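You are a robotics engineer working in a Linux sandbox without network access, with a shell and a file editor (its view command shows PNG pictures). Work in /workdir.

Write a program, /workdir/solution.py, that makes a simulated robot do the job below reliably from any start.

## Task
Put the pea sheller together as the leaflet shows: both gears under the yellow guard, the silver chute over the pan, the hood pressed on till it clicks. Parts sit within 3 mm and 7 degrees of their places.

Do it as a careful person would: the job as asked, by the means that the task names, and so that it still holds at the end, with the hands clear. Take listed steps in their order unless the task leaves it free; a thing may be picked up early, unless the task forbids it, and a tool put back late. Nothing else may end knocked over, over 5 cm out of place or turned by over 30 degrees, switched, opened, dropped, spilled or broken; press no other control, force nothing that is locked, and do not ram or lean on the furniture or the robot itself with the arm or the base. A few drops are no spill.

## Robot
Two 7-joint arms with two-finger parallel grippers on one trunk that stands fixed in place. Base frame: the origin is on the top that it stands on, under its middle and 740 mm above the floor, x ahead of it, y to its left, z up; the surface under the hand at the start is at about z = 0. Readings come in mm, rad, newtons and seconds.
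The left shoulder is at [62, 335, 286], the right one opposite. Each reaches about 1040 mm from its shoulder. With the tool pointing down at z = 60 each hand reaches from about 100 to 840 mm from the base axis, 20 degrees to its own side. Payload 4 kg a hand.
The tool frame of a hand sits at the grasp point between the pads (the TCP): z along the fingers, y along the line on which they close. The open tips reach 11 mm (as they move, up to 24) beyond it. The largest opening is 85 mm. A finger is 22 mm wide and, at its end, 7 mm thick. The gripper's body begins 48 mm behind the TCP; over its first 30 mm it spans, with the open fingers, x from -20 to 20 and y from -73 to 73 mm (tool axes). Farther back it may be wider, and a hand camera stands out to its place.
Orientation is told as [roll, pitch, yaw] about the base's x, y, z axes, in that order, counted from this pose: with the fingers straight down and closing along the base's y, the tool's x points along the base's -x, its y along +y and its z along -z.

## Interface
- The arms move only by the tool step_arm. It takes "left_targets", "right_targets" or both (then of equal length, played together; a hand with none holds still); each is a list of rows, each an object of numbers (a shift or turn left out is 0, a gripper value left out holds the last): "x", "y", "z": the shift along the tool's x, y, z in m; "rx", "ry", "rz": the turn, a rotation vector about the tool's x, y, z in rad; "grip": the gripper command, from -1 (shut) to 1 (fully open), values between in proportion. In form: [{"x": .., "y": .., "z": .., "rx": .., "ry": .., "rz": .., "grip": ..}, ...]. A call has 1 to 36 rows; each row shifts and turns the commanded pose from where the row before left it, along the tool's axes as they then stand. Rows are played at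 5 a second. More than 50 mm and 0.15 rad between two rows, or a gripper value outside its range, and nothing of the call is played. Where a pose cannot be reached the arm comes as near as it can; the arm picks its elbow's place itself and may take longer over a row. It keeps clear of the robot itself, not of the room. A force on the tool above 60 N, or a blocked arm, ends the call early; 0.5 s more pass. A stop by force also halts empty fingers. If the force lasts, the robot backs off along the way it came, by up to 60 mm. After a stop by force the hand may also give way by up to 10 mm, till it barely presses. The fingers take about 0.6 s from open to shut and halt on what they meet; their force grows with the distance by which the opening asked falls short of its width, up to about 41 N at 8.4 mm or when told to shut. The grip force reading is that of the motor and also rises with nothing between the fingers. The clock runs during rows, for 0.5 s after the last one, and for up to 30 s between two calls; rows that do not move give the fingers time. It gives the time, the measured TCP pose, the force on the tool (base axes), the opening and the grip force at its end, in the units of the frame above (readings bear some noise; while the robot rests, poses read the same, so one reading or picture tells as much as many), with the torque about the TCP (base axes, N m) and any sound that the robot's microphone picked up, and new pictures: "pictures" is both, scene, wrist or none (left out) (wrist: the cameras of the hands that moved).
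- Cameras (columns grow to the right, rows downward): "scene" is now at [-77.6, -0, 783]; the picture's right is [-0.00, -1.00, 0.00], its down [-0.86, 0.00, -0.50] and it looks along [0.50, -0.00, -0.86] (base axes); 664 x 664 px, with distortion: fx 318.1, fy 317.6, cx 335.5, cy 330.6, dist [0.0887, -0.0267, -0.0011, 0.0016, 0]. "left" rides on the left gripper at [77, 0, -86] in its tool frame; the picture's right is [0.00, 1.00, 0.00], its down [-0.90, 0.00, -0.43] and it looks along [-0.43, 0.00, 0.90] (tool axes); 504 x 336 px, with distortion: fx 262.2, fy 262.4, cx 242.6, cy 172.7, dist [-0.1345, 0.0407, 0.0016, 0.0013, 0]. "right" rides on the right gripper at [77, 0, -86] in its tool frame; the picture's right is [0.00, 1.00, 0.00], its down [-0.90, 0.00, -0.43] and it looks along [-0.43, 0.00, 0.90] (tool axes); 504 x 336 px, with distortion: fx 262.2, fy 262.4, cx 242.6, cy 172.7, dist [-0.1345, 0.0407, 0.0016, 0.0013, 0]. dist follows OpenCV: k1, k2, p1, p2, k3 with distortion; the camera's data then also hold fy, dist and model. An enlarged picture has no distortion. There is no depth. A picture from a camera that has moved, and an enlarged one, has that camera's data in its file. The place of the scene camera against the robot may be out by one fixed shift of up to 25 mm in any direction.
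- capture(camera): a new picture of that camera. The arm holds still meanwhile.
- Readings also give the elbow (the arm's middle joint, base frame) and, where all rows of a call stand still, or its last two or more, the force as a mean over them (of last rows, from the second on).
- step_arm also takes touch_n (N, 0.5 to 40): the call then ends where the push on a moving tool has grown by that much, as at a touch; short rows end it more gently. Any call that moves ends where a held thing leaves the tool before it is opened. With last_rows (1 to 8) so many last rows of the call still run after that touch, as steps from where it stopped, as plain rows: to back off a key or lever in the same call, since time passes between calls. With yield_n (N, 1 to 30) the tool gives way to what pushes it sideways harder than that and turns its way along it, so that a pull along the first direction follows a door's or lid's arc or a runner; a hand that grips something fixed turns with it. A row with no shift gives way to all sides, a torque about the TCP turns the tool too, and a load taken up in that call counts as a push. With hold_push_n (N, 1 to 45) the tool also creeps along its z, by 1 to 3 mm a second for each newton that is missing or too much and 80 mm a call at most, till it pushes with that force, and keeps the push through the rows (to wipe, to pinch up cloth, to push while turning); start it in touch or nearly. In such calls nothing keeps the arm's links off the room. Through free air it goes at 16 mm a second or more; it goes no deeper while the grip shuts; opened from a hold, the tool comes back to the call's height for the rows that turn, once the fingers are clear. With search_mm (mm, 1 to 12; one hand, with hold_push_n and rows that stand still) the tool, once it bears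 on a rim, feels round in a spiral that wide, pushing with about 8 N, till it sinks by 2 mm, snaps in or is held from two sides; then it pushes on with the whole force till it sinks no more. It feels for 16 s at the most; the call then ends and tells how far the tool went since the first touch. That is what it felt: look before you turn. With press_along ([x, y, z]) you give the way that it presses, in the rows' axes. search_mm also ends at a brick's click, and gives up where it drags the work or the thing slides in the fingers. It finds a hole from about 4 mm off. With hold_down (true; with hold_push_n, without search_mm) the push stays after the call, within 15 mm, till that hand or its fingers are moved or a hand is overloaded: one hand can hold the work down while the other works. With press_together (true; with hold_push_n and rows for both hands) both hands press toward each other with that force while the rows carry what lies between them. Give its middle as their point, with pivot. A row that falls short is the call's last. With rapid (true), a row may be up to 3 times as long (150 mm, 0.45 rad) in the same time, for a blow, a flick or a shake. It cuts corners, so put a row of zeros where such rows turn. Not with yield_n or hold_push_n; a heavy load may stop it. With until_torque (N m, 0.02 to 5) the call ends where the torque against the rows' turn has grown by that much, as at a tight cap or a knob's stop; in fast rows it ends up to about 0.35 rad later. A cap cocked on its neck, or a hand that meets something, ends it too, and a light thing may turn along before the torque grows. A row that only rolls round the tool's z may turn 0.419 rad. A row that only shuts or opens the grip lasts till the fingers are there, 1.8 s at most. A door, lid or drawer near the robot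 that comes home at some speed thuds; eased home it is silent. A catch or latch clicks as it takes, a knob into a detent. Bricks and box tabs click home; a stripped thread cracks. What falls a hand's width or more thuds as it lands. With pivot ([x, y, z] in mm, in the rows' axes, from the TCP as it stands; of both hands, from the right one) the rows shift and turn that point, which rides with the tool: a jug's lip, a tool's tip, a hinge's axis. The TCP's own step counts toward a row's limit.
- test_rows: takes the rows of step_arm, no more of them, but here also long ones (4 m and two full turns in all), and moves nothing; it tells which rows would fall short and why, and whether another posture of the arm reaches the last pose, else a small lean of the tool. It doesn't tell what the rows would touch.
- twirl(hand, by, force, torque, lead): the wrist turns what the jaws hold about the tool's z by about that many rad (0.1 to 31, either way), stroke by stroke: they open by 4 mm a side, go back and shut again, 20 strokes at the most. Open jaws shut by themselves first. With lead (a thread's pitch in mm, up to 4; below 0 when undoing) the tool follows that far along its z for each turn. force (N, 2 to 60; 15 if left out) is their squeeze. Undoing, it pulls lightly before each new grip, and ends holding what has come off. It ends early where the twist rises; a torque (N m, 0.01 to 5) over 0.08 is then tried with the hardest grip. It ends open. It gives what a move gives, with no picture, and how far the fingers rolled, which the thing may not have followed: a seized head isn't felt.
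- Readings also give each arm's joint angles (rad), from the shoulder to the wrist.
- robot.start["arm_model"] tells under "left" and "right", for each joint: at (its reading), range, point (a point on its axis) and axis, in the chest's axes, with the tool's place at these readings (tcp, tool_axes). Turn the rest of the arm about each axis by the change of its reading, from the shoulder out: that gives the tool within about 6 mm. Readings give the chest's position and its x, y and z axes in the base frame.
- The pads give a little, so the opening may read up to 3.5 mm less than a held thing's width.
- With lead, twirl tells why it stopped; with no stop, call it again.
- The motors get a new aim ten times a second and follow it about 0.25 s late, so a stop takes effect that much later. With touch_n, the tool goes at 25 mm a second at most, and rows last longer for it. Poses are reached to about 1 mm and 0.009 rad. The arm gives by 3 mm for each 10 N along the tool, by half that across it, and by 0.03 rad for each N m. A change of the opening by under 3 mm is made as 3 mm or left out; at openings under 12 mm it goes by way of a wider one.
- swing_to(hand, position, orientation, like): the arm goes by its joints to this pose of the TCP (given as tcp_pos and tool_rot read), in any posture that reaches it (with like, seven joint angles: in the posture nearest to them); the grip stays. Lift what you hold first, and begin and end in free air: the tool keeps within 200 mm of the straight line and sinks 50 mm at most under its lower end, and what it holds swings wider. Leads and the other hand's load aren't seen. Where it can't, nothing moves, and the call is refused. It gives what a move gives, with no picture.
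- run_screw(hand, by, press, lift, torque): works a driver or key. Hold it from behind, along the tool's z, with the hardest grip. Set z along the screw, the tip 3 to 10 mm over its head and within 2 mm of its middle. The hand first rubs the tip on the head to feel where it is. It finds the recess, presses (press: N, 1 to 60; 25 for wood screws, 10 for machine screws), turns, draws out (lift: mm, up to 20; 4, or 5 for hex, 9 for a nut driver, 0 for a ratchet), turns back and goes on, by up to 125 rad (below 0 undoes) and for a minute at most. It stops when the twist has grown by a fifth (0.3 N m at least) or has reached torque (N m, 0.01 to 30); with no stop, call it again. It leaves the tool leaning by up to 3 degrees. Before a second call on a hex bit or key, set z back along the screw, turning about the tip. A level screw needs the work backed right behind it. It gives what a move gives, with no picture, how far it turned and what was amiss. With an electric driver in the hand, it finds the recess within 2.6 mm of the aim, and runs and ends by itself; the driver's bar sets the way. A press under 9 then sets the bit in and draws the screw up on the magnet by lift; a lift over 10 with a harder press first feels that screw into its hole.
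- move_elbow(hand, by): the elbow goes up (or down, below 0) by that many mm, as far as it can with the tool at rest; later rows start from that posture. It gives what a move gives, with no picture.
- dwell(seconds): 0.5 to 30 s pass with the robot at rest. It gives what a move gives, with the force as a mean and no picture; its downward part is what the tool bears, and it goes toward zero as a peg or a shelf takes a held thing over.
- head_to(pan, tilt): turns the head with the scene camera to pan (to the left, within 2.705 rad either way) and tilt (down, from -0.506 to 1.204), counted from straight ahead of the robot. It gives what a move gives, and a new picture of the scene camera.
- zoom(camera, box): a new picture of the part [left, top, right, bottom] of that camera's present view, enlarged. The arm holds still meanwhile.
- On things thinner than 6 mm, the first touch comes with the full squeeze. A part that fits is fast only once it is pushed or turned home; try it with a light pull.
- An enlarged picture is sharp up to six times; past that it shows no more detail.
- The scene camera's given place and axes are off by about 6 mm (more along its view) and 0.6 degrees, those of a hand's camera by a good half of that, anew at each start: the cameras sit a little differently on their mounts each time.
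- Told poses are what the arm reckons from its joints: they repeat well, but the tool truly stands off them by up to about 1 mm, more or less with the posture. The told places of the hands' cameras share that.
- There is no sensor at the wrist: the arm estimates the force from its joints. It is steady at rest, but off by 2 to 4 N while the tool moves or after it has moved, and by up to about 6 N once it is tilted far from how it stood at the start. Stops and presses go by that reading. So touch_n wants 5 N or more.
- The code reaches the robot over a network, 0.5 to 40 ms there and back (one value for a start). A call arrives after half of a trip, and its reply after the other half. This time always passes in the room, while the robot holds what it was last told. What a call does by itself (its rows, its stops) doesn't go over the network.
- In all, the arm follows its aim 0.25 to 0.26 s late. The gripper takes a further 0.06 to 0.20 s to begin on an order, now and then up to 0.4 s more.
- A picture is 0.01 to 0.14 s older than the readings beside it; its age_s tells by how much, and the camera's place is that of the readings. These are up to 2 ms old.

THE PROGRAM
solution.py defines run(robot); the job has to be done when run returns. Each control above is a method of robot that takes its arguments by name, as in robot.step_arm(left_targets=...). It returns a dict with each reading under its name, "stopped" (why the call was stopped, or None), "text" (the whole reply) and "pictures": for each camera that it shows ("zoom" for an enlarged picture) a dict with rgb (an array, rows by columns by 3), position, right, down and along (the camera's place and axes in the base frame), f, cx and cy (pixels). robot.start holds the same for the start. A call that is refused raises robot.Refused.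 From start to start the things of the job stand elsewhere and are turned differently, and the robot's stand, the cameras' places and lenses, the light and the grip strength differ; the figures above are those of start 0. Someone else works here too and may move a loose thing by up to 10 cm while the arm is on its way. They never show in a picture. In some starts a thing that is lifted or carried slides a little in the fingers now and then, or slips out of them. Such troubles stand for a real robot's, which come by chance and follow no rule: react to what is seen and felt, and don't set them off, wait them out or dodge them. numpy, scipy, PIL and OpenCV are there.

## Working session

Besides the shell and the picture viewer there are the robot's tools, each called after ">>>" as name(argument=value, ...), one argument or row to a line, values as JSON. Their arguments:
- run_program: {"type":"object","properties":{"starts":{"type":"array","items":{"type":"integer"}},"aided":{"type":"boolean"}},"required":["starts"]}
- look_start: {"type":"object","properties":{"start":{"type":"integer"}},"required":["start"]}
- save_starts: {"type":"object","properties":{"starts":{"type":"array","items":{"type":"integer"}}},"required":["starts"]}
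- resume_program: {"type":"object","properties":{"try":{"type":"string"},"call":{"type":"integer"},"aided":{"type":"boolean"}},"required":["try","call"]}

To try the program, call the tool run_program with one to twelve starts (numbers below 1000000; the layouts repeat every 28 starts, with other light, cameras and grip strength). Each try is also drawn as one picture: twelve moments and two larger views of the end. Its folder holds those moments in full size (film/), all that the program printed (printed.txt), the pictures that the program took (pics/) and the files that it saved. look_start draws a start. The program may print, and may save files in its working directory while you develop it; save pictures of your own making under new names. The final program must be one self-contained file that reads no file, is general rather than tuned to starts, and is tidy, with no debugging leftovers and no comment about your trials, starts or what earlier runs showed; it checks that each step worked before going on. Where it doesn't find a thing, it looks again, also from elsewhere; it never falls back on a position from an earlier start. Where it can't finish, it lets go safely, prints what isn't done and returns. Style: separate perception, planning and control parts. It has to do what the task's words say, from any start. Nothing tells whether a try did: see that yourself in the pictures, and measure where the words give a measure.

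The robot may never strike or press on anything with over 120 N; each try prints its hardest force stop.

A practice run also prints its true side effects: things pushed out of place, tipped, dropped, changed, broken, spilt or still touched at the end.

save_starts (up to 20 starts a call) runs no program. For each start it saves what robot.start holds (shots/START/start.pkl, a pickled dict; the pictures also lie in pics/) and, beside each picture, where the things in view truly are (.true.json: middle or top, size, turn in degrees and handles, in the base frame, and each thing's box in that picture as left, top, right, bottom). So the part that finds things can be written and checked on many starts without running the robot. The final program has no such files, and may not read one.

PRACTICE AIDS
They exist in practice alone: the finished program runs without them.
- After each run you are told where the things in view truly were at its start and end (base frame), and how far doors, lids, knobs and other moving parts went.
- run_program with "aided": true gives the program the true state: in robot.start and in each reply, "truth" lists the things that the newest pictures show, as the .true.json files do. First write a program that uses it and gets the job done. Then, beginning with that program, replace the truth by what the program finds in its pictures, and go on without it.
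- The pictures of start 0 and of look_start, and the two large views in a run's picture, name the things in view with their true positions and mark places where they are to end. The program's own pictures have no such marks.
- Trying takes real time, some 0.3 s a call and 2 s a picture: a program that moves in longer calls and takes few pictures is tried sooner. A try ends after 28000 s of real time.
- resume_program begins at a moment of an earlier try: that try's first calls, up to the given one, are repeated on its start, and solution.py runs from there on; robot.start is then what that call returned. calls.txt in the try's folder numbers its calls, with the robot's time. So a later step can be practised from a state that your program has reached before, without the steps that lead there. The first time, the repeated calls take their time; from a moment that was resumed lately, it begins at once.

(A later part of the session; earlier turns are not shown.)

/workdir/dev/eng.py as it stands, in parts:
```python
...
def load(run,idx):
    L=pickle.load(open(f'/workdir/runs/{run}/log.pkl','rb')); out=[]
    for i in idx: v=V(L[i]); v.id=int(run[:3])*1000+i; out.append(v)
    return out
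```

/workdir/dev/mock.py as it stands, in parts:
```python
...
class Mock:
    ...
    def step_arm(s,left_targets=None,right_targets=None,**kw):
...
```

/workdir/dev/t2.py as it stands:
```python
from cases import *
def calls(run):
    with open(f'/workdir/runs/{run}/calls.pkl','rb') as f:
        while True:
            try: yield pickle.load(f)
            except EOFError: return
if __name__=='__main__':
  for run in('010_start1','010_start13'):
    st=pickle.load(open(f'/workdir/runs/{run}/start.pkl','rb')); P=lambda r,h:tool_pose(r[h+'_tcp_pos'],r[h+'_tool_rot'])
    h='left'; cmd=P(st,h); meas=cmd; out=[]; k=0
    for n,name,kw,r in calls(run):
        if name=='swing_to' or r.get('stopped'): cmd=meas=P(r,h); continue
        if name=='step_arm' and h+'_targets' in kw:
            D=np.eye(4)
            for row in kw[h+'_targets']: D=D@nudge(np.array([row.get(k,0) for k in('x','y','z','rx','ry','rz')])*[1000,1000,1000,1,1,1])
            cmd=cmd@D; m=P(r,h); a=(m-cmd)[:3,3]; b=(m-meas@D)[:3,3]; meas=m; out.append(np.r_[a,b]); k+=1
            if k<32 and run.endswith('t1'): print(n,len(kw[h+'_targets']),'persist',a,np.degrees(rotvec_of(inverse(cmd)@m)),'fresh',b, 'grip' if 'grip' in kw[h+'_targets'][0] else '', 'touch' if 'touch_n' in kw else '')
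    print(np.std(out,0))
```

```bash
cd /workdir && cat src/60_job.py; cat dev/debug.py; cat dev/build.sh
```

```text
# =============================================================================================
# The job
# =============================================================================================

class Setback(Exception):
    """Something went wrong that another attempt may mend."""


class Stuck(Exception):
    """The job can't go on."""


class Job:
    def __init__(self, robot):
        self.rig = Rig(robot)
        self.arms = self.rig.arms
        self.bench = Bench([arm.chain.shoulder for arm in self.arms])
        self.cameras = Cameras(self.rig, self.bench)
        self.planner = Planner(self.arms, self.bench, self.rig.reaches)
        self.rejected = []

    # ---- moving about ----

    def follow(self, arm, path, stride=47):
        arrived = self.rig.travel(arm, path, stride)
        self.check_load(arm)
        if not arrived:
            raise Setback(f'the {arm.name} hand fell short of where it was sent')

    def go(self, arm, goal):
        path = self.planner.route(arm, goal)
        if path is None:
            raise Setback(f'the {arm.name} hand has no clear way')
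        self.follow(arm, path)

    def check_load(self, arm):
        if arm.load and arm.width < arm.load.width - 4.2:
            name, arm.load = arm.load.kind.name, None
            raise Setback(f'the {name} slipped out of the fingers')

    def park(self, arm):
        if not arm.at_home:
            self.go(arm, arm.home)
            if np.abs(arm.joints - arm.ready).max() > .6:
                self.rig.settle(arm)

    def clear_way_for(self, arm):
        for other in self.arms:
            if other is not arm:
                self.park(other)

    # ---- finding things ----

    def in_reach(self, points):
        reach = np.min([np.linalg.norm(points[:, :2] - arm.chain.shoulder[:2], axis=1) for arm in self.arms], axis=0)
        return (reach < 1080) & (points[:, 0] > -80)

    def overview(self):
        for arm in self.arms:
            self.park(arm)
        return self.cameras.overview()

    def find_frame(self):
        view = self.overview()
        found = discover(view, FRAME, 1, self.in_reach, FRAME.downs)
        if not found:
            raise Stuck('the frame is not in sight')
        self.bench.frame = Body(FRAME.shape, planar(*found[0][:2, 3], yaw_of(found[0])))
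        self.bench.ground.append(found[0][:2, 3])
        self.find_leaflet(view)

    def find_leaflet(self, view):
        at = discover_leaflet(view, self.in_reach)
        if at is not None:
            self.bench.loose = [thing for thing in self.bench.loose if thing.kind is not LEAFLET]
            self.bench.loose.append(Thing(LEAFLET.shape, planar(*at[:2, 3], yaw_of(at)), 8, LEAFLET))

    def calibrate(self, arm, first):
        """Look at the frame from all sides, to learn where it is and how the hand's camera sits on its mount."""
        frame, views = self.bench.frame, []
        for bearing in ((.5, 0), (1.6, .3), (2.7, -.2), (3.8, .1)):
            lookout = next(self.planner.lookouts(arm, apply(frame.pose, 75 * Z), 290, [bearing]))
            path = self.planner.route(arm, lookout)
            if path is None:
                continue
            self.follow(arm, path)
            views.append(self.cameras.close_up(arm, [apply(frame.pose, 70 * Z)], 135, but=frame))
            if first and len(views) == 1:
                seen = locate_near(views[0], FRAME, frame.pose, 50)
                if seen.score < SURE:
                    raise Setback("the hand's camera doesn't find the frame")
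                correction = planar(*seen.pose[:2, 3], yaw_of(seen.pose)) @ inverse(frame.pose)
                for body in self.bench.bodies():
                    body.pose = correction @ body.pose
        spread = (6, 6, .3, .002, .002, .03) if first else (.5, .5, .3, .002, .002, .003)
        at, error, score = calibrate(views, frame.pose, spread) if len(views) > 1 else (None, None, 0)
        if score < SURE:
            raise Setback(f"the {arm.name} hand's camera could not be checked against the frame")
        self.cameras.errors[arm.name] = self.cameras.errors[arm.name] @ error
        if first:
            frame.pose = at
        self.park(arm)

    def correct_overview(self, view):
        """Correct the scene camera's pose by where it shows the frame."""
        frame = self.bench.frame.pose
        view.hiders += self.bench.seated
        seen = locate_near(view, FRAME, frame, 50)
        if seen.score > SURE - .15:
            error = inverse(view.camera) @ frame @ inverse(seen.pose) @ view.camera
            self.cameras.errors['scene'] = self.cameras.errors['scene'] @ error
            view.camera = view.camera @ error
        view.hiders.append(Body(FRAME.shape, frame, 2))

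    def take_stock(self, view, kinds):
        """Check the known things against a view, and look in it for those that are missing."""
        view.hiders += [thing for thing in self.bench.loose if thing.kind is LEAFLET]
        for kind in kinds:
            for thing in [thing for thing in self.bench.loose if thing.kind is kind]:
                seen = refine(view, kind.shape, thing.pose, lying_spread(kind), 3)
                if seen.shown > .6 and seen.score < SURE - .08:
                    self.bench.loose.remove(thing)
                else:
                    view.hiders.append(Body(kind.shape, thing.pose, 4))
            self.look_for(view, kind, [down for down in kind.downs if kind.readiness(down) > .99])

    def look_for(self, view, kind, downs, floor=0.0):
        def allowed(points):
            fresh = [np.linalg.norm(points[:, :2] - spot[:2], axis=1) > 25 for other, spot in self.rejected if other is kind]
            return np.all(fresh + [self.in_reach(points), self.bench.on_board(points) == (floor > 0)], axis=0)
        if self.bench.missing(kind) > 0:
            for at in discover(view, kind, self.bench.missing(kind), allowed, downs, floor):
                self.bench.add(kind, at)

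    def survey(self):
        view = self.overview()
        self.correct_overview(view)
        self.find_leaflet(view)
        self.take_stock(view, (REST, *PARTS))
        return view

    def known(self, kind):
        return [thing for thing in self.bench.loose if thing.kind is kind]

    def search(self, kind):
        """Find a part in any attitude: from above, then with the hands' cameras, hidden places first."""
        view = self.survey()
        grid = np.stack(np.meshgrid(np.arange(0, 1060, 30.), np.arange(-600, 500, 30.), 20.), axis=-1).reshape(-1, 3)
        grid = grid[self.in_reach(grid) & (depth_within(self.bench.ground, grid) > -110)]
        grid = grid[[min(body.clearance(point[None]) for body in view.hiders) > 0 for point in grid]]
        need = np.where(view.shows(grid), .1, 1)
        for _ in range(10):
            for floor in (0, BOARD_TOP):
                if not self.known(kind):
                    self.look_for(view, kind, kind.downs, floor)
            if self.known(kind):
                return
            arm, path, seen = self.best_lookout(grid, need)
            self.follow(arm, path)
            need[seen] *= .15
            view = self.cameras.all_round(arm)
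            view.hiders += [self.bench.frame, *self.bench.seated]
            self.take_stock(view, (REST, *PARTS))
        raise Stuck(f'no {kind.name} is to be found')

    def best_lookout(self, grid, need):
        options, bodies = [], self.bench.bodies() + [Body(HEAD_POST, np.eye(4))] + [arm.foot for arm in self.arms]
        for arm, target in itertools.product(self.arms, thinned(grid[need > .5 * need.max()], 12)):
            for tool in self.planner.lookouts(arm, target, 330, [(.4, 0), (1.6, 0), (3.1, 0), (3.1, .6)]):
                local = apply(inverse(tool @ arm.mount), grid)
                seen = np.all(np.abs(local[:, :2]) < local[:, 2:] * (.75, .45), axis=1) & (local[:, 2] < 520)
                if self.planner.strain(arm, tool) < np.inf and seen.any():
                    seen[seen] = in_sight(grid[seen], apply(tool, arm.mount[:3, 3]), bodies)
                    options.append((need[seen].sum(), arm, tool, seen))
        for _, arm, tool, seen in sorted(options, key=lambda option: -option[0]):
            self.clear_way_for(arm)
            path = self.planner.route(arm, tool)
            if path:
                return arm, path, seen
        raise Stuck('there is nowhere left to look from')

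    # ---- handling parts ----

    def look_closely(self, arm, thing):
        view = self.cameras.close_up(arm, apply(thing.pose, thing.shape.verts), 24, but=thing)
        seen = locate_near(view, thing.kind, thing.pose, 20)
        if seen.score < SURE + .08:
            floor = BOARD_TOP * self.bench.on_board(thing.centre)
            other = locate_lying(view, thing.kind, thing.centre, 24, thing.kind.downs, floor)
            seen = max(seen, other, key=lambda sighting: sighting.score)
        if seen.score < SURE:
            self.bench.loose.remove(thing)
            raise Setback(f'the {thing.kind.name} is not where it was seen')
        thing.pose = seen.pose

    def approach(self, step):
        """Bring a hand before a part and find it exactly; how to go on from there."""
        things = self.known(step.kind)
        for _ in range(4):
            transfer = self.planner.transfer(step, things)
            if transfer is None:
                raise Setback(f'there is no way to take the {step.kind.name}')
            arm, things = transfer.arm, [transfer.thing]
            self.clear_way_for(arm)
            if abs(arm.width - transfer.opening) > 3:
                self.rig.set_jaws(arm, transfer.opening)
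            self.follow(arm, transfer.path)
            self.look_closely(arm, transfer.thing)
            transfer = self.planner.transfer(step, things)
            if transfer and transfer.arm is arm and len(transfer.path) == 1:
                return transfer
        raise Setback(f'the {step.kind.name} could not be come at')

    def pick(self, transfer):
        arm, thing, grasp = transfer.arm, transfer.thing, transfer.grasp
        tool, width = thing.pose @ grasp.closing, grasp.pinch.width
        if abs(arm.width - transfer.opening) > 3:
            self.rig.set_jaws(arm, transfer.opening)
        self.follow(arm, [backed(tool, LOOK_BACK - 15), backed(tool, 32)], 30)
        if not self.rig.feel(arm, tool, 5, 8):
            self.rig.travel(arm, [backed(tool, LOOK_BACK)], 15)
            raise Setback(f'the fingers touched something at the {thing.kind.name}')
        self.rig.set_jaws(arm, width - thing.kind.squeeze)
        if not width - 4 < arm.width < width + 2.5:
            self.rig.set_jaws(arm, transfer.opening)
            self.rig.travel(arm, [backed(tool, LOOK_BACK)], 15)
            raise Setback(f'the fingers did not close on the {thing.kind.name}')
        self.bench.loose.remove(thing)
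        arm.load = Load(thing.kind, inverse(grasp.held), width)
        self.follow(arm, [shifted(arm.tool, 25 * Z)], 10)

    def check_grip(self, arm, also=()):
        """See how the part sits in the fingers; the view in which that was seen."""
        load = arm.load
        view = self.cameras.close_up(arm, np.vstack([apply(arm.held().pose, load.kind.shape.verts), *also]), 14)
        seen = locate_held(view, load.kind, arm.tool, load.grip)
        if seen.score < SURE - .1:
            raise Setback(f'the {load.kind.name} is not seen in the fingers')
        load.grip = inverse(arm.tool) @ seen.pose
        view.hiders.append(arm.held())
        return view

    def release(self, arm, spare, rise):
        """Open by that much and go straight up; the thing that was let go."""
        thing = thing_at(arm.load.kind, arm.held().pose)
        self.rig.set_jaws(arm, arm.load.width + spare)
        arm.load = None
        self.rig.travel(arm, [shifted(arm.tool, 15 * Z), shifted(arm.tool, rise * Z)], 20)
        return thing

    def lay_down(self, arm, spot):
        self.go(arm, shifted(spot @ inverse(arm.load.grip), 25 * Z))
        try:
            self.check_grip(arm)
        except Setback:
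            pass
        tool = spot @ inverse(arm.load.grip)
        if angle_between(tool, arm.tool) < .5 and self.planner.hand_clearance(tool, arm.load.width, []) > 1:
            self.follow(arm, [shifted(tool, 15 * Z)], 20)
        lowest = min(apply(arm.held().pose, arm.load.kind.shape.verts)[:, 2])
        self.rig.feel(arm, shifted(arm.tool, -Z * (lowest + 1)), 3, 7)
        self.check_load(arm)
        thing = self.release(arm, 20, 60)
        self.bench.add(thing.kind, spot)

    def put_back(self, arm):
        """Lay down what the hand holds, wherever there is room."""
        load = arm.load
        down, at = load.kind.down_of(arm.held().pose)
        load.grip = inverse(arm.tool) @ at
        for spot in itertools.islice(self.planner.spots(arm, load, down, arm.tool), 0, 60, 3):
            if self.planner.route(arm, shifted(spot @ inverse(load.grip), 25 * Z)):
                return self.lay_down(arm, spot)
        raise Stuck(f'there is no room to lay the {load.kind.name} down')

    def line_up(self, arm, step):
        """Hold the part over its seat, seeing both in one picture; the tool's pose when the part is seated."""
        hover = Z * (step.mouth + HOVER - step.seat[2])
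        for _ in range(4):
            seat = apply(self.bench.frame.pose, step.seat)
            view = self.check_grip(arm, [seat + 45 * way for way in (X, -X, Y, -Y)])
            view.hiders.remove(self.bench.frame)
            seen = refine(view, FRAME.shape, self.bench.frame.pose, (.7, .7, .4, .002, .002, .003), 1.6)
            frame = seen.pose if seen.score > SURE - .15 else self.bench.frame.pose
            held = inverse(arm.load.grip)
            target = min(self.planner.seat_poses(step, frame), key=lambda at: angle_between(at @ held, arm.tool))
            if step.kind in (CRANK, PLAIN):
                roll = rotvec_of((target @ held)[:3, :3] @ arm.tool[:3, :3].T) @ target[:3, 0]
                target = target @ pose(rotation=turn(-X * roll))
            tool = target @ held
            if not self.planner.can_seat(arm, step, target, held, arm.load.width):
                raise Setback(f'the {step.kind.name} sits badly in the fingers')
            if gap_between(shifted(tool, hover), arm.tool) < 5 and angle_between(tool, arm.tool) < .07:
                return tool
            self.go(arm, shifted(tool, hover))
        raise Setback(f"the {step.kind.name} won't keep still in the fingers")

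    def insert(self, arm, step, target):
        depth = step.mouth - step.seat[2]
        self.go(arm, shifted(target @ inverse(arm.load.grip), Z * (depth + HOVER)))
        for offset in ((0, 0), (0, 0), (1.2, 0), (-1.2, 0), (0, 1.2), (0, -1.2)):
            tool = shifted(self.line_up(arm, step), self.bench.frame.pose[:3, :2] @ offset)
            self.follow(arm, [shifted(tool, Z * (depth + 4))], 8)
            self.rig.feel(arm, shifted(tool, Z * (step.drop or -1)), 3.5, 12)
            self.check_load(arm)
            short = arm.tool[2, 3] - tool[2, 3] - step.drop
            if short < (9 if step.kind is HOOD else 2):
                self.bench.seated.append(self.release(arm, 8, max(depth + 35, 60)))
                return
            self.follow(arm, [shifted(arm.tool, Z * (depth + HOVER - short - step.drop))], 10)
        raise Setback(f"the {step.kind.name} doesn't go down into its seat")

    def press_down(self, arm, point, newtons):
        """Press on a point of the assembly with the shut fingertips."""
        self.rig.set_jaws(arm, 0)
        tools = [pose(point + Z * tip_reach(0), self.bench.frame.pose[:3, :3] @ turn(Z * yaw) @ TOOL_DOWN)
                 for yaw in (np.pi / 2, -np.pi / 2)]
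        tool = min(tools, key=lambda at: abs(spin_between(arm.tool, at)))
        self.go(arm, shifted(tool, 25 * Z))
        self.rig.feel(arm, shifted(tool, -Z), 3, 6)
        self.rig.press(arm, newtons, 3)
        self.follow(arm, [shifted(tool, 45 * Z)], 15)
        self.rig.set_jaws(arm, 50)

    def offset_from_seat(self, arm, step):
        """How far the part that was just set is from its seat, by a picture; None if it isn't seen there."""
        thing = self.bench.seated[-1]
        thing.pose = min(self.planner.seat_poses(step, self.bench.frame.pose), key=lambda at: angle_between(at, thing.pose))
        if step.kind is CRANK:
            thing.pose = self.bench.frame.pose @ pose(step.seat)
        view = self.cameras.close_up(arm, apply(thing.pose, thing.shape.verts), 16, but=thing)
        seen = locate_seated(view, step.kind, thing.pose)
        return apply(seen.pose, thing.shape.middle) - apply(thing.pose, thing.shape.middle) if seen.score > .3 else None

    def secure(self, arm, step):
        if step.kind is HOOD:
            self.rig.heard = ''
            for newtons in (25, 45):
                if 'click' not in self.rig.heard:
                    self.press_down(arm, apply(self.bench.frame.pose, np.add(step.seat, (0, 0, 30.7))), newtons)
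        offset = self.offset_from_seat(arm, step)
        print(f'{step.kind.name}: set', None if offset is None else offset.round(1))

    def fit(self, step):
        """Do one of the leaflet's steps."""
        for attempt in range(8):
            try:
                if attempt and troubled:
                    self.recover()
                troubled = False
                if not self.known(step.kind):
                    self.search(step.kind)
                transfer = self.approach(step)
                self.pick(transfer)
                if transfer.final:
                    self.insert(transfer.arm, step, transfer.target)
                    return self.secure(transfer.arm, step)
                self.lay_down(transfer.arm, transfer.target)
            except Setback as setback:
                print(f'Setback: {setback}.')
                troubled = True
        raise Stuck(f'the {step.kind.name} could not be set')

    def recover(self):
        for arm in self.arms:
            if arm.load:
                self.put_back(arm)
        self.survey()

    def prepare(self):
        self.find_frame()
        for arm in self.arms:
            self.calibrate(arm, arm is self.arms[0])
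        self.survey()


def run(robot):
    job = Job(robot)
    try:
        job.prepare()
        for step in STEPS:
            job.fit(step)
    except (Stuck, Setback) as trouble:
        print(f'Not finished: {trouble}.')
    for arm in job.arms:
        job.park(arm)


# ======================= development wrapper (not part of the final program) =======================
import pickle, time, os, traceback, builtins
np.set_printoptions(precision=2, suppress=True, linewidth=220)
_KINDS = {k.name: k for k in PARTS + (REST, LEAFLET, FRAME)}
class _P(pickle.Pickler):
    def persistent_id(self, o):
        if isinstance(o, Kind): return ('kind', o.name)
        if isinstance(o, Shape):
            for k in _KINDS.values():
                if k.shape is o: return ('shape', k.name)
            if o is HEAD_POST: return ('post', 0)
            return _MADE.get(id(o))
class _U(pickle.Unpickler):
    def find_class(self, m, n): return globals()[n] if n in ('View', 'Body', 'Thing', 'Sighting', 'Load') else super().find_class(m, n)
    def persistent_load(self, p):
        return {'kind': lambda n: _KINDS[n], 'shape': lambda n: _KINDS[n].shape, 'post': lambda n: HEAD_POST, 'hand': draw_hand, 'limb': draw_limb}[p[0]](p[1])
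_MADE = {}
def _track(tag, f):
    def g(n):
        s = f(n); _MADE[id(s)] = (tag, n); return s
    return g
draw_hand, draw_limb = _track('hand', draw_hand), _track('limb', draw_limb)
def _plain(o):
    if isinstance(o, View): return ('View', o.rgb, o.f, o.middle, o.camera, [_plain(h) for h in o.hiders], o.light)
    if isinstance(o, Body): return ('Body', o.shape, o.pose, o.blur, getattr(o, 'kind', None))
    if isinstance(o, Sighting): return ('Sighting', o.pose, o.score, o.shown)
    if isinstance(o, (list, tuple)): return ('List', [_plain(x) for x in o])
    return None if callable(o) else o
def _back(o):
    if not isinstance(o, tuple): return o
    if o[0] == 'View': return View(*o[1:5], [_back(h) for h in o[5]], o[6])
    if o[0] == 'Body': return Thing(*o[1:])
    if o[0] == 'Sighting': return Sighting(*o[1:])
    return [_back(x) for x in o[1]]
def _load(path):
    with open(path, 'rb') as f:
        while True:
            try: yield _back(_U(f).load())
            except (EOFError, pickle.UnpicklingError): return
class _Spy:
    def __init__(s, robot):
        s.r, s.start, s.Refused, s.n, s.t, s.truth = robot, robot.start, robot.Refused, 0, 0, []
        s.log, s.cases, s.calls = open('log.txt', 'w'), open('cases.pkl', 'wb'), open('calls.pkl', 'wb')
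        pickle.dump(robot.start, open('start.pkl', 'wb'))
    def say(s, *a): builtins.print(f'{s.t:6.1f} #{s.n:<3d}', *a, file=s.log, flush=True)
    def case(s, *a): _P(s.cases).dump(_plain(a)); s.cases.flush()
    def __getattr__(s, name):
        def call(**kw):
            try: r = getattr(s.r, name)(**kw)
            except s.Refused as e:
                s.n += 1; s.say('   REFUSED', name, str(e)[:200]); raise
            s.n += 1; s.t = r.get('t', s.t)
            if name not in ('zoom', 'test_rows'): s.truth = []
            if r.get('pictures') and 'truth' in r: s.truth = s.truth + [t for t in r['truth'] if t['centre'] not in [u['centre'] for u in s.truth]]
            pickle.dump((s.n, name, kw, {k: v for k, v in r.items() if k != 'pictures'}), s.calls); s.calls.flush()
            if name == 'test_rows' and 'fall short' in r['text']: s.say('   test:', r['text'][:150])
            if r.get('stopped'): s.say('   STOP', r['stopped'], [(k, r[k]) for k in r if k.endswith('_force') and 'grip' not in k and k[:4] in str(kw)[:8]])
            extra = {k: v for k, v in r.items() if not k.startswith(('left', 'right', 'chest', 'head', 'every row')) and 'of its own' not in k and k not in ('t', 'text', 'stopped', 'truth', 'pictures')}
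            if extra: s.say('   EXTRA', str(extra)[:260])
            return r
        return call
    def near(s, kind, at):
        name = 'roller hood' if kind is HOOD else kind.name; c = apply(at, kind.shape.centre)
        T = [t for t in s.truth if t['name'] == name]
        if not T: return ''
        t = min(T, key=lambda t: np.linalg.norm(t['centre'] - c))
        return f"err {c - t['centre']} yaw {(np.degrees(yaw_of(at)) - t['yaw'] + 90) % 180 - 90:.1f} tilt {np.degrees(np.arccos(np.clip(at[2, 2], -1, 1))):.1f}/{t['tilt']}"
_run = run
def run(robot):
    spy = _Spy(robot); G = globals(); depth = [0]
    G['print'] = lambda *a: spy.say('PRINT', *a)
    def see(name, show):
        f = G[name]
        def g(*a):
            depth[0] += 1
            try: r = f(*a)
            finally: depth[0] -= 1
            if not depth[0] and show(a, r) is not None: spy.case(name, spy.n, a, r, {'t': spy.truth}); spy.say('  ', name, show(a, r))
            return r
        G[name] = g
    std = lambda a, r: f'{a[1].name} {r.score:.2f} shown {r.shown:.2f} at {apply(r.pose, a[1].shape.centre)} {spy.near(a[1], r.pose)}'
    see('locate_near', lambda a, r: std(a, r) + f' moved {gap_between(a[2], r.pose):.1f}')
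    see('locate_lying', std); see('locate_seated', std)
    see('locate_held', lambda a, r: std(a, r) + f' slid {a[2][:3, :3].T @ (r.pose - a[2] @ a[3])[:3, 3]} {np.degrees(rotvec_of(inverse(a[2]) @ r.pose @ inverse(a[3])))}')
    see('refine', lambda a, r: f'frame {r.score:.2f} {(r.pose - a[2])[:3, 3]} {np.degrees(rotvec_of(inverse(a[2]) @ r.pose))}' if a[1] is FRAME.shape else None)
    see('calibrate', lambda a, r: f'{len(a[0])} views {r[2]:.2f} frame {r[0][:3, 3]} {np.degrees(rotvec_of(r[0]))} cam {r[1][:3, 3]} {np.degrees(rotvec_of(r[1]))}')
    see('discover_leaflet', lambda a, r: 'None' if r is None else f'{r[:3, 3]} {yaw_of(r):.2f} {spy.near(LEAFLET, r)}')
    d = G['discover']
    def discover(*a):
        depth[0] += 1
        try: r = d(*a)
        finally: depth[0] -= 1
        spy.say('   discover', a[1].name, f'{len(r)}/{a[2]}', *[f'{apply(x, a[1].shape.centre).round()} {spy.near(a[1], x)};' for x in r]); return r
    G['discover'] = discover
    def note(cls, name, before=None, after=None):
        f = getattr(cls, name, None)
        def g(self, *a, **k):
            if before: spy.say(name, before(self, *a, **k))
            r = f(self, *a, **k)
            if after: spy.say('  ', name, after(self, r, *a, **k))
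            return r
        if f: setattr(cls, name, g)
    def checkpoint(j, step):
        i = STEPS.index(step); b = j.bench
        with open(f'state{i}.pkl', 'wb') as f: _P(f).dump(_plain((spy.n, b.frame, b.loose, b.seated, np.array(b.ground), j.cameras.errors)))
        return f'==== {i} {step.kind.name}'
    note(Job, 'fit', checkpoint)
    note(Job, 'pick', lambda j, t: f'{t.arm.name} {t.thing.kind.name} final={t.final} pinch {t.thing.kind.pinches.index(t.grasp.pinch)} lean {np.degrees(lean_of(t.thing.pose @ t.grasp.closing)):.0f} skew {angle_between(t.grasp.held, t.grasp.closing):.1f} open {t.opening:.0f}',
         lambda j, r, t: f'width {t.arm.width:.1f}/{t.grasp.pinch.width} q {t.arm.joints}')
    note(Rig, 'feel', None, lambda j, r, arm, goal, *a: f'{r} off {(arm.tool - goal)[:3, 3]} F {arm.force}')
    note(Rig, 'press', None, lambda j, r, arm, *a: f'{a} at {arm.tool[:3, 3]} F {arm.force}')
    note(Rig, 'settle', lambda j, arm: f'{arm.name} {arm.joints}', lambda j, r, arm: f'{arm.joints}')
    def travelled(j, r, arm, w, *a):
        return f'{arm.name} {r} to {w[-1][:3, 3]} off {(arm.tool - w[-1])[:3, 3]} {np.degrees(angle_between(arm.tool, w[-1])):.1f} w {arm.width:.1f}'
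    note(Rig, 'travel', None, travelled)
    for n in ('survey', 'search', 'lay_down', 'put_back', 'line_up', 'press_down', 'recover', 'release'): note(Job, n, lambda *a, **k: '')
    note(Cameras, 'overview', None, lambda j, r: spy.case('overview', spy.n, [r], None, {'t': spy.truth}))
    note(Cameras, 'all_round', None, lambda j, r, arm: spy.case('all_round', spy.n, [r], None, {'t': spy.truth}))
    if RESUME:
        folder, index = RESUME; now = robot.start; spy.start = pickle.load(open(f'/workdir/runs/{folder}/start.pkl', 'rb'))
        def prepare(j):
            spy.n, frame, j.bench.loose, j.bench.seated, ground, j.cameras.errors = next(_load(f'/workdir/runs/{folder}/state{index}.pkl'))
            j.bench.frame, j.bench.ground = Body(frame.shape, frame.pose), list(ground)
            j.rig.call('step_arm', left_targets=[{'x': 0.}])
        Job.prepare = prepare; fit = Job.fit
        Job.fit = lambda j, step: fit(j, step) if STEPS.index(step) >= index else None
    if LAST is not None:
        fit2 = Job.fit; Job.fit = lambda j, step: fit2(j, step) if STEPS.index(step) <= LAST else None
    try: _run(spy)
    except Exception:
        spy.say(traceback.format_exc()); builtins.print(traceback.format_exc()[-400:])
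    spy.say('END cpu', round(time.process_time()))
# build.sh [debug [RESUME [LAST]]]
cd /workdir; cat src/*.py > solution.py
if [ -n "$1" ]; then printf "\nRESUME = ${2:-None}\nLAST = ${3:-None}\n" >> solution.py; cat dev/debug.py >> solution.py; fi
python -c "import ast;ast.parse(open('/workdir/solution.py').read())" && wc -l solution.py
```

```bash
cd /workdir && ls runs | tail -15 && grep -n "==== 12" runs/011_start*/log.txt; tail -45 runs/011_start13/log.txt | cut -c1-230; tail -30 runs/011_start13/calls.txt | cut -c1-200
```

```text
010_start13
010_start2
010_start25
011_start0
011_start1
011_start13
011_start14
011_start16
011_start18
011_start19
011_start2
011_start21
011_start3
011_start5
011_start8
runs/011_start0/log.txt:294: 426.1 #285 fit ==== 12 hood
runs/011_start1/log.txt:291: 403.1 #274 fit ==== 12 hood
runs/011_start13/log.txt:284: 381.6 #271 fit ==== 12 hood
runs/011_start21/log.txt:321: 457.1 #301 fit ==== 12 hood
runs/011_start5/log.txt:277: 385.0 #269 fit ==== 12 hood
 422.4 #299    travel left False to [440.07 -29.97 235.91] off [  0.13  -0.03 -15.41] 0.2 w 0.0
 422.4 #299 PRINT Setback: the left hand fell short of where it was sent.
 422.4 #299 recover 
 422.4 #299 survey 
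 425.2 #301    travel left True to [481.56 286.3  521.91] off [-0.46  0.2   0.89] 0.2 w 0.0
 425.2 #305    overview None
 425.2 #305    locate_near frame 0.75 shown 0.47 at [439.77 -54.84  74.11]  moved 0.8
 425.2 #305    discover_leaflet [787.1  277.99   0.02] 0.06 
 425.2 #305 search 
 425.2 #305 survey 
 425.2 #309    overview None
 425.2 #309    locate_near frame 0.77 shown 0.48 at [439.93 -55.21  73.79]  moved 0.3
 425.2 #309    discover_leaflet [787.18 277.82   0.02] 0.06 
 433.4 #311    travel right True to [594.12   7.31 230.77] off [ 0.48 -0.41 -0.57] 0.0 w 50.5
 433.4 #315    all_round None
 436.5 #317    travel right True to [ 481.72 -286.44  521.9 ] off [-1.02 -0.26 -0.4 ] 0.3 w 50.5
 442.1 #319    travel right True to [ 93.62  35.64 230.77] off [-0.42 -0.34 -1.47] 0.3 w 50.5
 442.1 #323    all_round None
 446.4 #325    travel right True to [ 481.72 -286.44  521.9 ] off [ 0.28 -0.66  0.2 ] 0.1 w 50.5
 452.3 #327    travel right True to [692.7  -30.16 231.07] off [-0.4  -1.14 -0.77] 0.2 w 50.5
 452.3 #331    all_round None
 456.2 #333    travel right True to [ 481.72 -286.44  521.9 ] off [-0.82 -0.76  0.7 ] 0.1 w 50.5
 461.9 #335    travel right True to [529.82  42.89 230.77] off [ 0.08 -0.39 -0.67] 0.5 w 50.5
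 461.9 #339    all_round None
 465.5 #341    travel right True to [ 481.72 -286.44  521.9 ] off [-1.32 -0.76  0.5 ] 0.1 w 50.5
 471.6 #343    travel left True to [ 494.23 -108.12  231.91] off [-0.73  0.12 -0.51] 0.2 w 0.0
 471.6 #347    all_round None
 475.3 #349    travel left True to [481.56 286.3  521.91] off [-0.36 -0.5   0.29] 0.1 w 0.0
 480.9 #351    travel right True to [413.99  -5.   230.77] off [-0.39  0.   -0.37] 0.2 w 50.5
 480.9 #355    all_round None
 484.4 #357    travel right True to [ 481.72 -286.44  521.9 ] off [-0.62 -0.56  0.7 ] 0.2 w 50.5
 491.0 #359    travel left True to [ 405.13 -107.52  231.91] off [-0.73 -0.38 -0.71] 0.3 w 0.0
 491.0 #363    all_round None
 494.6 #365    travel left True to [481.56 286.3  521.91] off [-0.46  0.2  -0.41] 0.1 w 0.0
 502.4 #367    travel right True to [583.43 135.01 231.07] off [ 0.07 -0.31 -0.37] 0.2 w 50.5
 502.4 #371    all_round None
 507.0 #373    travel right True to [ 481.72 -286.44  521.9 ] off [-0.32 -0.86  0.  ] 0.2 w 50.5
 513.6 #375    travel right True to [470.77 -18.24 230.77] off [-0.27 -0.16 -0.37] 0.2 w 50.5
 513.6 #379    all_round None
 517.1 #381    travel right True to [ 481.72 -286.44  521.9 ] off [ 0.08 -0.76  0.  ] 0.2 w 50.5
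 524.1 #383    travel right True to [356.26 -76.06 230.77] off [-0.86 -1.24 -0.07] 0.4 w 50.5
 524.1 #387    all_round None
 524.1 #387 PRINT Not finished: no hood is to be found.
 528.2 #389    travel right True to [ 481.72 -286.44  521.9 ] off [ 0.98 -0.46  0.  ] 0.3 w 50.5
 528.2 #389 END cpu 95
360 491.0 s zoom
361 491.0 s zoom
362 491.0 s zoom
363 491.0 s zoom
364 491.3 s test_rows
365 494.6 s step_arm
366 498.9 s test_rows
367 502.4 s step_arm
368 502.4 s zoom
369 502.4 s zoom
370 502.4 s zoom
371 502.4 s zoom
372 503.7 s test_rows
373 507.0 s step_arm
374 510.7 s test_rows
375 513.6 s step_arm
376 513.6 s zoom
377 513.6 s zoom
378 513.6 s zoom
379 513.6 s zoom
380 514.2 s test_rows
381 517.1 s step_arm
382 520.2 s test_rows
383 524.1 s step_arm
384 524.1 s zoom
385 524.2 s zoom
386 524.2 s zoom
387 524.2 s zoom
388 524.3 s test_rows
389 528.2 s step_arm
```

```bash
cd /workdir && sed -n '/==== 12/,$p' runs/011_start5/log.txt | cut -c1-230 | head -70; cat dev/lib.py; cat dev/replay.py
```

```text
 385.0 #269 fit ==== 12 hood
 385.0 #270    test: right hand would fall short: row 8, 9, 10 (row 8: the arm would meet the other arm; short by 219.0 mm and 0.297 rad; no clear posture reaches the last
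 388.7 #272    travel left True to [481.57 286.46 521.9 ] off [-0.07  0.64 -0.9 ] 0.3 w 49.9
 394.1 #274    travel right True to [839.08 -51.79 108.02] off [-0.58  0.19 -1.12] 0.1 w 32.0
 394.1 #275    locate_near hood 0.59 shown 0.91 at [906.44 -12.33  15.97] err [-2.56 -1.33 -0.03] yaw -0.3 tilt 0.2/0 moved 4.5
 394.1 #276 pick right hood final=True pinch 0 lean 44 skew 0.0 open 32
 395.8 #277    travel right True to [877.63 -30.22  66.82] off [-0.63  0.62 -0.82] 0.1 w 32.0
 397.8 #278    feel True off [-0.78  0.44 -0.65] F [-1.6  0.1 -1.1]
 400.2 #280    travel right True to [895.8 -18.2  68.5] off [ 0.3  0.5 -0.2] 0.1 w 9.9
 400.2 #280    pick width 9.9/10.1 q [ 0.34  1.24  0.14  0.77 -0.67  0.46  0.7 ]
 404.4 #282    travel right True to [477.78 -29.87 203.96] off [-0.78 -0.23 -0.36] 0.2 w 9.9
 404.4 #282 line_up 
 404.4 #283    locate_held hood 0.65 shown 0.46 at [491.71 -30.54 178.49] err [-0.29 -0.54  2.49] yaw -0.3 tilt 2.7/0 slid [ 3.49  0.45 -0.37] [-0.25 -2.6   0.09]
 404.4 #283    refine frame 0.00 [0.86 0.02 0.12] [-0.01 -0.02  0.03]
 406.2 #284    travel right True to [473.71 -29.54 190.6 ] off [ 0.09  0.04 -0.3 ] 0.3 w 9.9
 407.7 #285    STOP stopped in row 5 (right hand): the force on the tool changed by as much as was asked; the commanded pose now lies on the row's line, as far along as the tool got [('right_force', [-2.2, 1.2, -0.2])]
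 407.7 #285    EXTRA {'stopped in row 5 (right hand)': "the force on the tool changed by as much as was asked; the commanded pose now lies on the row's line, as far along as the tool got"}
 407.7 #285    feel False off [ 0.49 -0.26  9.8 ] F [-2.2  1.2 -0.2]
 407.7 #285 release 
 410.2 #287    travel right True to [474.1 -29.9 244.3] off [-0.9  0.7 -0.2] 0.0 w 17.9
 410.2 #287 press_down 
 411.1 #288 PRINT Setback: the right hand has no clear way.
 411.1 #288 recover 
 411.1 #288 survey 
 411.1 #288 PRINT Setback: the right hand has no clear way.
 411.1 #288 recover 
 411.1 #288 survey 
 411.1 #288 PRINT Setback: the right hand has no clear way.
 411.1 #288 recover 
 411.1 #288 survey 
 411.1 #288 PRINT Setback: the right hand has no clear way.
 411.1 #288 recover 
 411.1 #288 survey 
 411.1 #288 PRINT Setback: the right hand has no clear way.
 411.1 #288 recover 
 411.1 #288 survey 
 411.1 #288 PRINT Setback: the right hand has no clear way.
 411.1 #288 recover 
 411.1 #288 survey 
 411.1 #288 PRINT Setback: the right hand has no clear way.
 411.1 #288 recover 
 411.1 #288 survey 
 411.1 #288 PRINT Setback: the right hand has no clear way.
 411.1 #288 PRINT Not finished: the hood could not be set.
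 411.1 #288 Traceback (most recent call last):
  File "solution.py", line 2075, in run
    try: _run(spy)
         ~~~~^^^^^
  File "solution.py", line 1941, in run
    job.park(arm)
    ~~~~~~~~^^^^^
  File "solution.py", line 1598, in park
    self.go(arm, arm.home)
    ~~~~~~~^^^^^^^^^^^^^^^
  File "solution.py", line 1588, in go
    raise Setback(f'the {arm.name} hand has no clear way')
<run_path>.Setback: the right hand has no clear way

 411.1 #288 END cpu 55
import sys,glob,pickle,json,time; sys.path.insert(0,'/workdir/dev')
import os
src=''.join(open(f).read() for f in sorted(glob.glob('/workdir/src/*.py')))
open('/tmp/all_src.py','w').write(src)
exec(compile(src,'/tmp/all_src.py','exec'))
from show import grid
np.set_printoptions(precision=2,suppress=True,linewidth=200)
from cases import *
from t2 import calls
_load=lib._load
from mock import Mock
from why import topview
import collections
def replay(run,call=None,index=None):
    st=pickle.load(open(f'/workdir/runs/{run}/start.pkl','rb')); rob=Mock(0,st); job=lib.Job(rob); states=[]
    for f in glob.glob(f'/workdir/runs/{run}/state*.pkl'): states.append((int(f.split('state')[-1][:-4]),next(_load(f))))
    states.sort(key=lambda s:s[0]); S=[s for i,s in states if (i<=index if index is not None else s[0]<=call)]
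    if S:
        n,frame,job.bench.loose,job.bench.seated,ground,job.cameras.errors=S[-1]; job.bench.frame,job.bench.ground=Body(frame.shape,frame.pose),list(ground); call=call or n
    else:
        c=cases(run,['calibrate'])[-1]; job.bench.frame=Body(FRAME.shape,c[3][0]); job.bench.ground.append(c[3][0][:2,3]); l=cases(run,['discover_leaflet'])[0][3]; job.bench.loose=[Thing(LEAFLET.shape,l,8,LEAFLET)]
    for k,name,kw,r in calls(run):
        if k<=call and 'left_tcp_pos' in r:
            for a in job.arms+list(rob.arms.values()): a.read(r); a.aim=a.tool
    return job
def explain(job,f):
    """why traces fail"""
    P=job.planner; C=collections.Counter(); o=P.trace
    def trace(arm,joints,way,obstacles,width=None,load=None,margin=0.):
        r=o(arm,joints,way,obstacles,width,load,margin)
        if r is None:
            why='?'
            for i,tool in enumerate([t for a,b in zip(way,way[1:]) for t in between(a,b,30,.15)]):
                q=arm.chain.follow(joints,tool)
                if q is None: why='reach q=%s'%joints.round(1); break
                if arm.chain.slack(q)<.03<arm.chain.slack(joints): why='limit j%d'%(np.abs(q[:,None]-arm.chain.limits).min(1).argmin()+1); break
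                if not P.limbs_clear(arm,q,obstacles): why='limbs '+('room' if not P.limbs_clear(arm,q,[]) else [getattr(getattr(b,'kind',None),'name','body') for b in obstacles if not P.limbs_clear(arm,q,[b])][0]); break
                if width is not None and P.hand_clearance(tool,width,obstacles+[arm.foot],load,150)<margin: why='hand '+([getattr(getattr(b,'kind',None),'name','body') for b in obstacles+[arm.foot] if P.hand_clearance(tool,width,[b],load,150)<margin]+['floor'])[0]; break
                joints=q
            C[arm.name[0],f'm{margin:.0f}',why if len(C)<12 else why.split(' q=')[0]]+=1
        else: C[arm.name[0],f'm{margin:.0f}','ok']+=1
        return r
    P.trace=trace
    for nm in('can_seat','opening_for','can_hold','carry','spots'):
        def mk(nm):
            oo=getattr(P,nm)
            def g(*a,**k):
                r=oo(*a,**k)
                if nm=='spots': r=list(itertools.islice(r,12))
                C[a[0].name[0],nm,bool(r)]+=1; return r
            setattr(P,nm,g)
        mk(nm)
    t0=time.process_time(); r=f(); print('  ->',bool(r),'%.1fs'%(time.process_time()-t0),'; '.join(f'{" ".join(map(str,k))}:{v}' for k,v in sorted(C.items(),key=str)))
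    for nm in('trace','can_seat','opening_for','can_hold','carry','spots'): delattr(P,nm)
    return r
```

```bash
cd /workdir && sed -n '/==== 12/,$p' runs/011_start13/log.txt | cut -c1-200 | head -28; python - <<'E'
import pickle
f=open('/workdir/runs/011_start13/calls.pkl','rb')
while True:
    try: n,name,kw,r=pickle.load(f)
    except EOFError: break
    if 296<=n<=299: print(n,name,str(kw)[-150:],'\n',r['text'][:1200],'\n')
E
ls start0/pics; ls view | head -30
```

```text
 381.6 #271 fit ==== 12 hood
 381.6 #272    test: left hand would fall short: row 7, 8, 9 (row 7: the arm would meet the other arm; short by 160.0 mm and 0.279 rad; no clear posture reaches the last p
 385.3 #274    travel right True to [ 481.72 -286.44  521.9 ] off [-0.12 -0.86  0.  ] 0.2 w 50.5
 389.9 #276    travel left True to [821.38  60.59 119.8 ] off [ 0.52 -0.09 -1.3 ] 0.3 w 31.5
 389.9 #277    locate_near hood 0.77 shown 0.92 at [863.68  22.61  14.65] err [ 0.68  0.61 -1.35] yaw 0.2 tilt 0.3/0 moved 2.0
 389.9 #278 pick left hood final=True pinch 0 lean 33 skew 0.0 open 32
 391.4 #279    travel left True to [843.44  39.74  70.54] off [-0.14 -0.44 -2.04] 0.4 w 31.5
 393.4 #280    feel True off [-0.25 -0.1  -2.05] F [ 1.  -1.2 -1.4]
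 395.8 #282    travel left True to [856.1  28.7  67.6] off [-0.1  0.1 -1. ] 0.1 w 10.0
 395.8 #282    pick width 10.0/10.1 q [ 0.24  1.24 -0.13  0.65 -0.16  0.74  0.56]
 400.3 #284    travel left True to [430.81 -29.98 205.52] off [ 0.79 -0.22 -0.02] 0.2 w 10.0
 400.3 #284 line_up 
 400.3 #285    locate_held hood 0.88 shown 0.46 at [439.2  -30.05 178.7 ] err [-1.8  -0.05  0.7 ] yaw 0.1 tilt 1.4/0 slid [ 0.21 -0.13 -2.48] [ 0.    1.53 -0.04]
 400.3 #285    refine frame 0.00 [ 0.23  0.17 -0.07] [0.   0.01 0.03]
 402.2 #286    travel left True to [433.1  -30.13 193.53] off [ 0.2  -0.77  0.27] 0.3 w 10.0
 403.7 #287    STOP stopped in row 5 (left hand): the force on the tool changed by as much as was asked; the commanded pose now lies on the row's line, as far along as the tool got [('left_force', [-0
 403.7 #287    EXTRA {'stopped in row 5 (left hand)': "the force on the tool changed by as much as was asked; the commanded pose now lies on the row's line, as far along as the tool got"}
 403.7 #287    feel False off [-0.3  -0.37 10.67] F [-0.7 -0.4 -3.4]
 404.8 #288    travel left True to [432.8  -30.5  203.53] off [0.6  0.   0.07] 0.5 w 10.0
 404.8 #288 line_up 
 404.8 #289    locate_held hood 0.88 shown 0.50 at [443.28 -30.39 176.66] err [1.28 0.61 0.66] yaw 0.2 tilt 0.7/1 slid [2.6  0.02 1.48] [-0.05 -0.37  0.11]
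 404.8 #289    refine frame 0.01 [ 0.17  0.03 -0.11] [0.   0.01 0.02]
 406.6 #290    travel left True to [429.84 -30.11 193.36] off [ 0.26  0.11 -0.56] 0.6 w 10.0
 408.5 #291    STOP stopped in row 5 (left hand): the force on the tool changed by as much as was asked; the commanded pose now lies on the row's line, as far along as the tool got [('left_force', [1.
 408.5 #291    EXTRA {'stopped in row 5 (left hand)': "the force on the tool changed by as much as was asked; the commanded pose now lies on the row's line, as far along as the tool got"}
 408.5 #291    feel False off [ 0.96 -0.29  5.14] F [ 1.1  0.3 -1.8]
 408.5 #291 release 
 410.9 #293    travel left True to [430.2 -30.  242.1] off [-0.3 -0.2 -0.4] 0.7 w 18.0
296 step_arm  'rz': 0.13017317393215375}, {'x': 0.0, 'y': 0.0, 'z': 0.0, 'rx': -5.86465585929109e-18, 'ry': 8.755654737246097e-17, 'rz': -1.2504952044435156e-16}]} 
 t: 415.2
left_tcp_pos: [440.2, -30.1, 215.3]
left_tool_rot: [0.005, -0.005, 1.569]
left_force: [-1.0, -0.1, 0.0]
left_ft_torque: [0.11, -0.17, 0.03]
left_gripper_width: 0.0
left_grip_force: 41.7
left_joint angles: [0.717, 0.586, -0.065, 1.349, 0.038, 1.215, 0.789]
left_elbow: [239.2, 180.9, 636.1]
right_tcp_pos: [481.5, -287.0, 521.7]
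right_tool_rot: [0.295, 0.0, -1.471]
right_force: [-0.4, -0.9, 0.0]
right_ft_torque: [0.18, 0.07, 0.11]
right_gripper_width: 50.5
right_grip_force: 0.0
right_joint angles: [0.552, 0.093, 0.536, 1.121, -0.068, 1.648, 1.63]
right_elbow: [99.1, -312.8, 704.1]
left joints allow a turn about the tool's z of: [2.967, -4.538]
chest position: [-0.1, -0.1, 285.8]
chest axes: [[1.0, 0.0, 0.0], [0.0, 1.0, 0.0], [0.0, 0.0, 1.0]]
head pan, tilt: [-0.157, 1.08] 

297 step_arm 255594551072e-06, 'z': 0.0028787164417274484, 'rx': 9.651588937437794e-05, 'ry': 7.744064677852899e-05, 'rz': -3.6969978876136416e-05}], 'touch_n': 6} 
 t: 417.5
left_tcp_pos: [440.0, -30.1, 194.2]
left_tool_rot: [0.005, -0.003, 1.571]
left_force: [-0.2, 0.3, 0.6]
left_ft_torque: [0.05, -0.17, 0.02]
left_gripper_width: 0.0
left_grip_force: 41.6
left_joint angles: [0.717, 0.606, -0.066, 1.386, 0.04, 1.157, 0.784]
left_elbow: [243.9, 177.1, 632.0]
right_tcp_pos: [481.5, -286.9, 521.7]
right_tool_rot: [0.295, 0.0, -1.471]
right_force: [-0.4, -0.9, 0.0]
right_ft_torque: [0.18, 0.07, 0.12]
right_gripper_width: 50.5
right_grip_force: 0.0
right_joint angles: [0.552, 0.093, 0.536, 1.121, -0.068, 1.648, 1.63]
right_elbow: [99.1, -312.8, 704.1]
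left joints allow a turn about the tool's z of: [2.967, -4.538]
chest position: [-0.1, -0.1, 285.8]
chest axes: [[1.0, 0.0, 0.0], [0.0, 1.0, 0.0], [0.0, 0.0, 1.0]]
head pan, tilt: [-0.157, 1.08]
stopped in row 9 (left hand): the force on the tool changed by as much as was asked; the commanded pose now lies on the row's line, as far along as the tool got 

298 step_arm 'z': 0.0}, {'z': 0.0}, {'z': 0.0}, {'z': 0.0}, {'z': 0.0}, {'z': 0.0}, {'z': 0.0}, {'z': 0.0}, {'z': 0.0}, {'z': 0.0}, {'z': 0.0}], 'hold_push_n': 25} 
 t: 421.0
left_tcp_pos: [440.4, -30.2, 193.8]
left_tool_rot: [-0.002, 0.0, 1.571]
left_force: [-4.4, 4.7, 24.2]
left_mean force: [-4.27, 4.5, 22.67]
left_ft_torque: [0.24, -0.11, 0.01]
left_gripper_width: 0.0
left_grip_force: 44.9
left_joint angles: [0.716, 0.602, -0.068, 1.396, 0.044, 1.143, 0.78]
left_elbow: [243.1, 178.1, 632.9]
right_tcp_pos: [481.3, -286.9, 521.9]
right_tool_rot: [0.295, 0.0, -1.471]
right_force: [-0.4, -0.9, 0.0]
right_mean force: [-0.41, -0.95, 0.03]
right_ft_torque: [0.2, 0.06, 0.11]
right_gripper_width: 50.5
right_grip_force: 0.2
right_joint angles: [0.552, 0.093, 0.536, 1.121, -0.068, 1.648, 1.63]
right_elbow: [98.9, -313.0, 704.9]
left joints allow a turn about the tool's z of: [2.967, -4.538]
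chest position: [-0.2, -0.1, 285.8]
chest axes: [[1.0, 0.0, 0.0004], [0.0, 1.0, 0.0], [-0.0004, 0.0, 1.0]]
head pan, tilt: [-0.157, 1.08] 

299 step_arm ': -7.582005209782318e-05}, {'x': 0.0, 'y': 0.0, 'z': 0.0, 'rx': 2.1683894459565019e-19, 'ry': 1.3552413344152557e-19, 'rz': 2.5519237599390664e-21}]} 
 t: 422.4
left_tcp_pos: [440.2, -30.0, 220.5]
left_tool_rot: [0.002, -0.003, 1.571]
left_force: [0.6, -0.8, -1.4]
left_ft_torque: [-0.06, 0.01, 0.09]
left_gripper_width: 0.0
left_grip_force: 41.9
left_joint angles: [0.714, 0.579, -0.073, 1.344, 0.044, 1.223, 0.78]
left_elbow: [238.0, 182.9, 638.1]
right_tcp_pos: [481.5, -286.9, 521.7]
right_tool_rot: [0.295, 0.0, -1.471]
right_force: [-0.2, -1.0, -0.2]
right_ft_torque: [0.16, 0.09, 0.13]
right_gripper_width: 50.5
right_grip_force: 0.1
right_joint angles: [0.552, 0.093, 0.536, 1.121, -0.068, 1.648, 1.63]
right_elbow: [99.0, -312.9, 703.9]
left joints allow a turn about the tool's z of: [2.967, -4.538]
chest position: [-0.1, -0.1, 285.8]
chest axes: [[1.0, 0.0, 0.0], [0.0, 1.0, 0.0], [0.0, 0.0, 1.0]]
head pan, tilt: [-0.157, 1.08] 

000_left.json
000_left.png
000_right.json
000_right.png
000_scene.json
000_scene.png
a.png
b.png
m0.png
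m12.png
m18.png
m24.png
m6.png
```

```bash
cd /workdir && cat > solution.py <<'E'
def show(tag, r):
    extra = {k: v for k, v in r.items() if not k.startswith(('left', 'right', 'chest', 'head')) and k not in ('text', 'pictures', 'truth')}
    print(tag, r['left_tcp_pos'], r['left_tool_rot'], r['left_force'], str(extra)[:400])
def run(robot):
    for n in (30, 35, 40, 45, 45):
        r = robot.step_arm(left_targets=[{'z': 0.0}] * 12, hold_push_n=n); show(n, r)
    for k in range(6):
        r = robot.step_arm(left_targets=[{'z': 0.001}] * 1); show('deeper', r)
        if r['stopped']: break
    r = robot.step_arm(left_targets=[{'z': -0.01}] * 8); show('up', r)
    robot.capture(camera='left')
E
```

```text
(no output)
```

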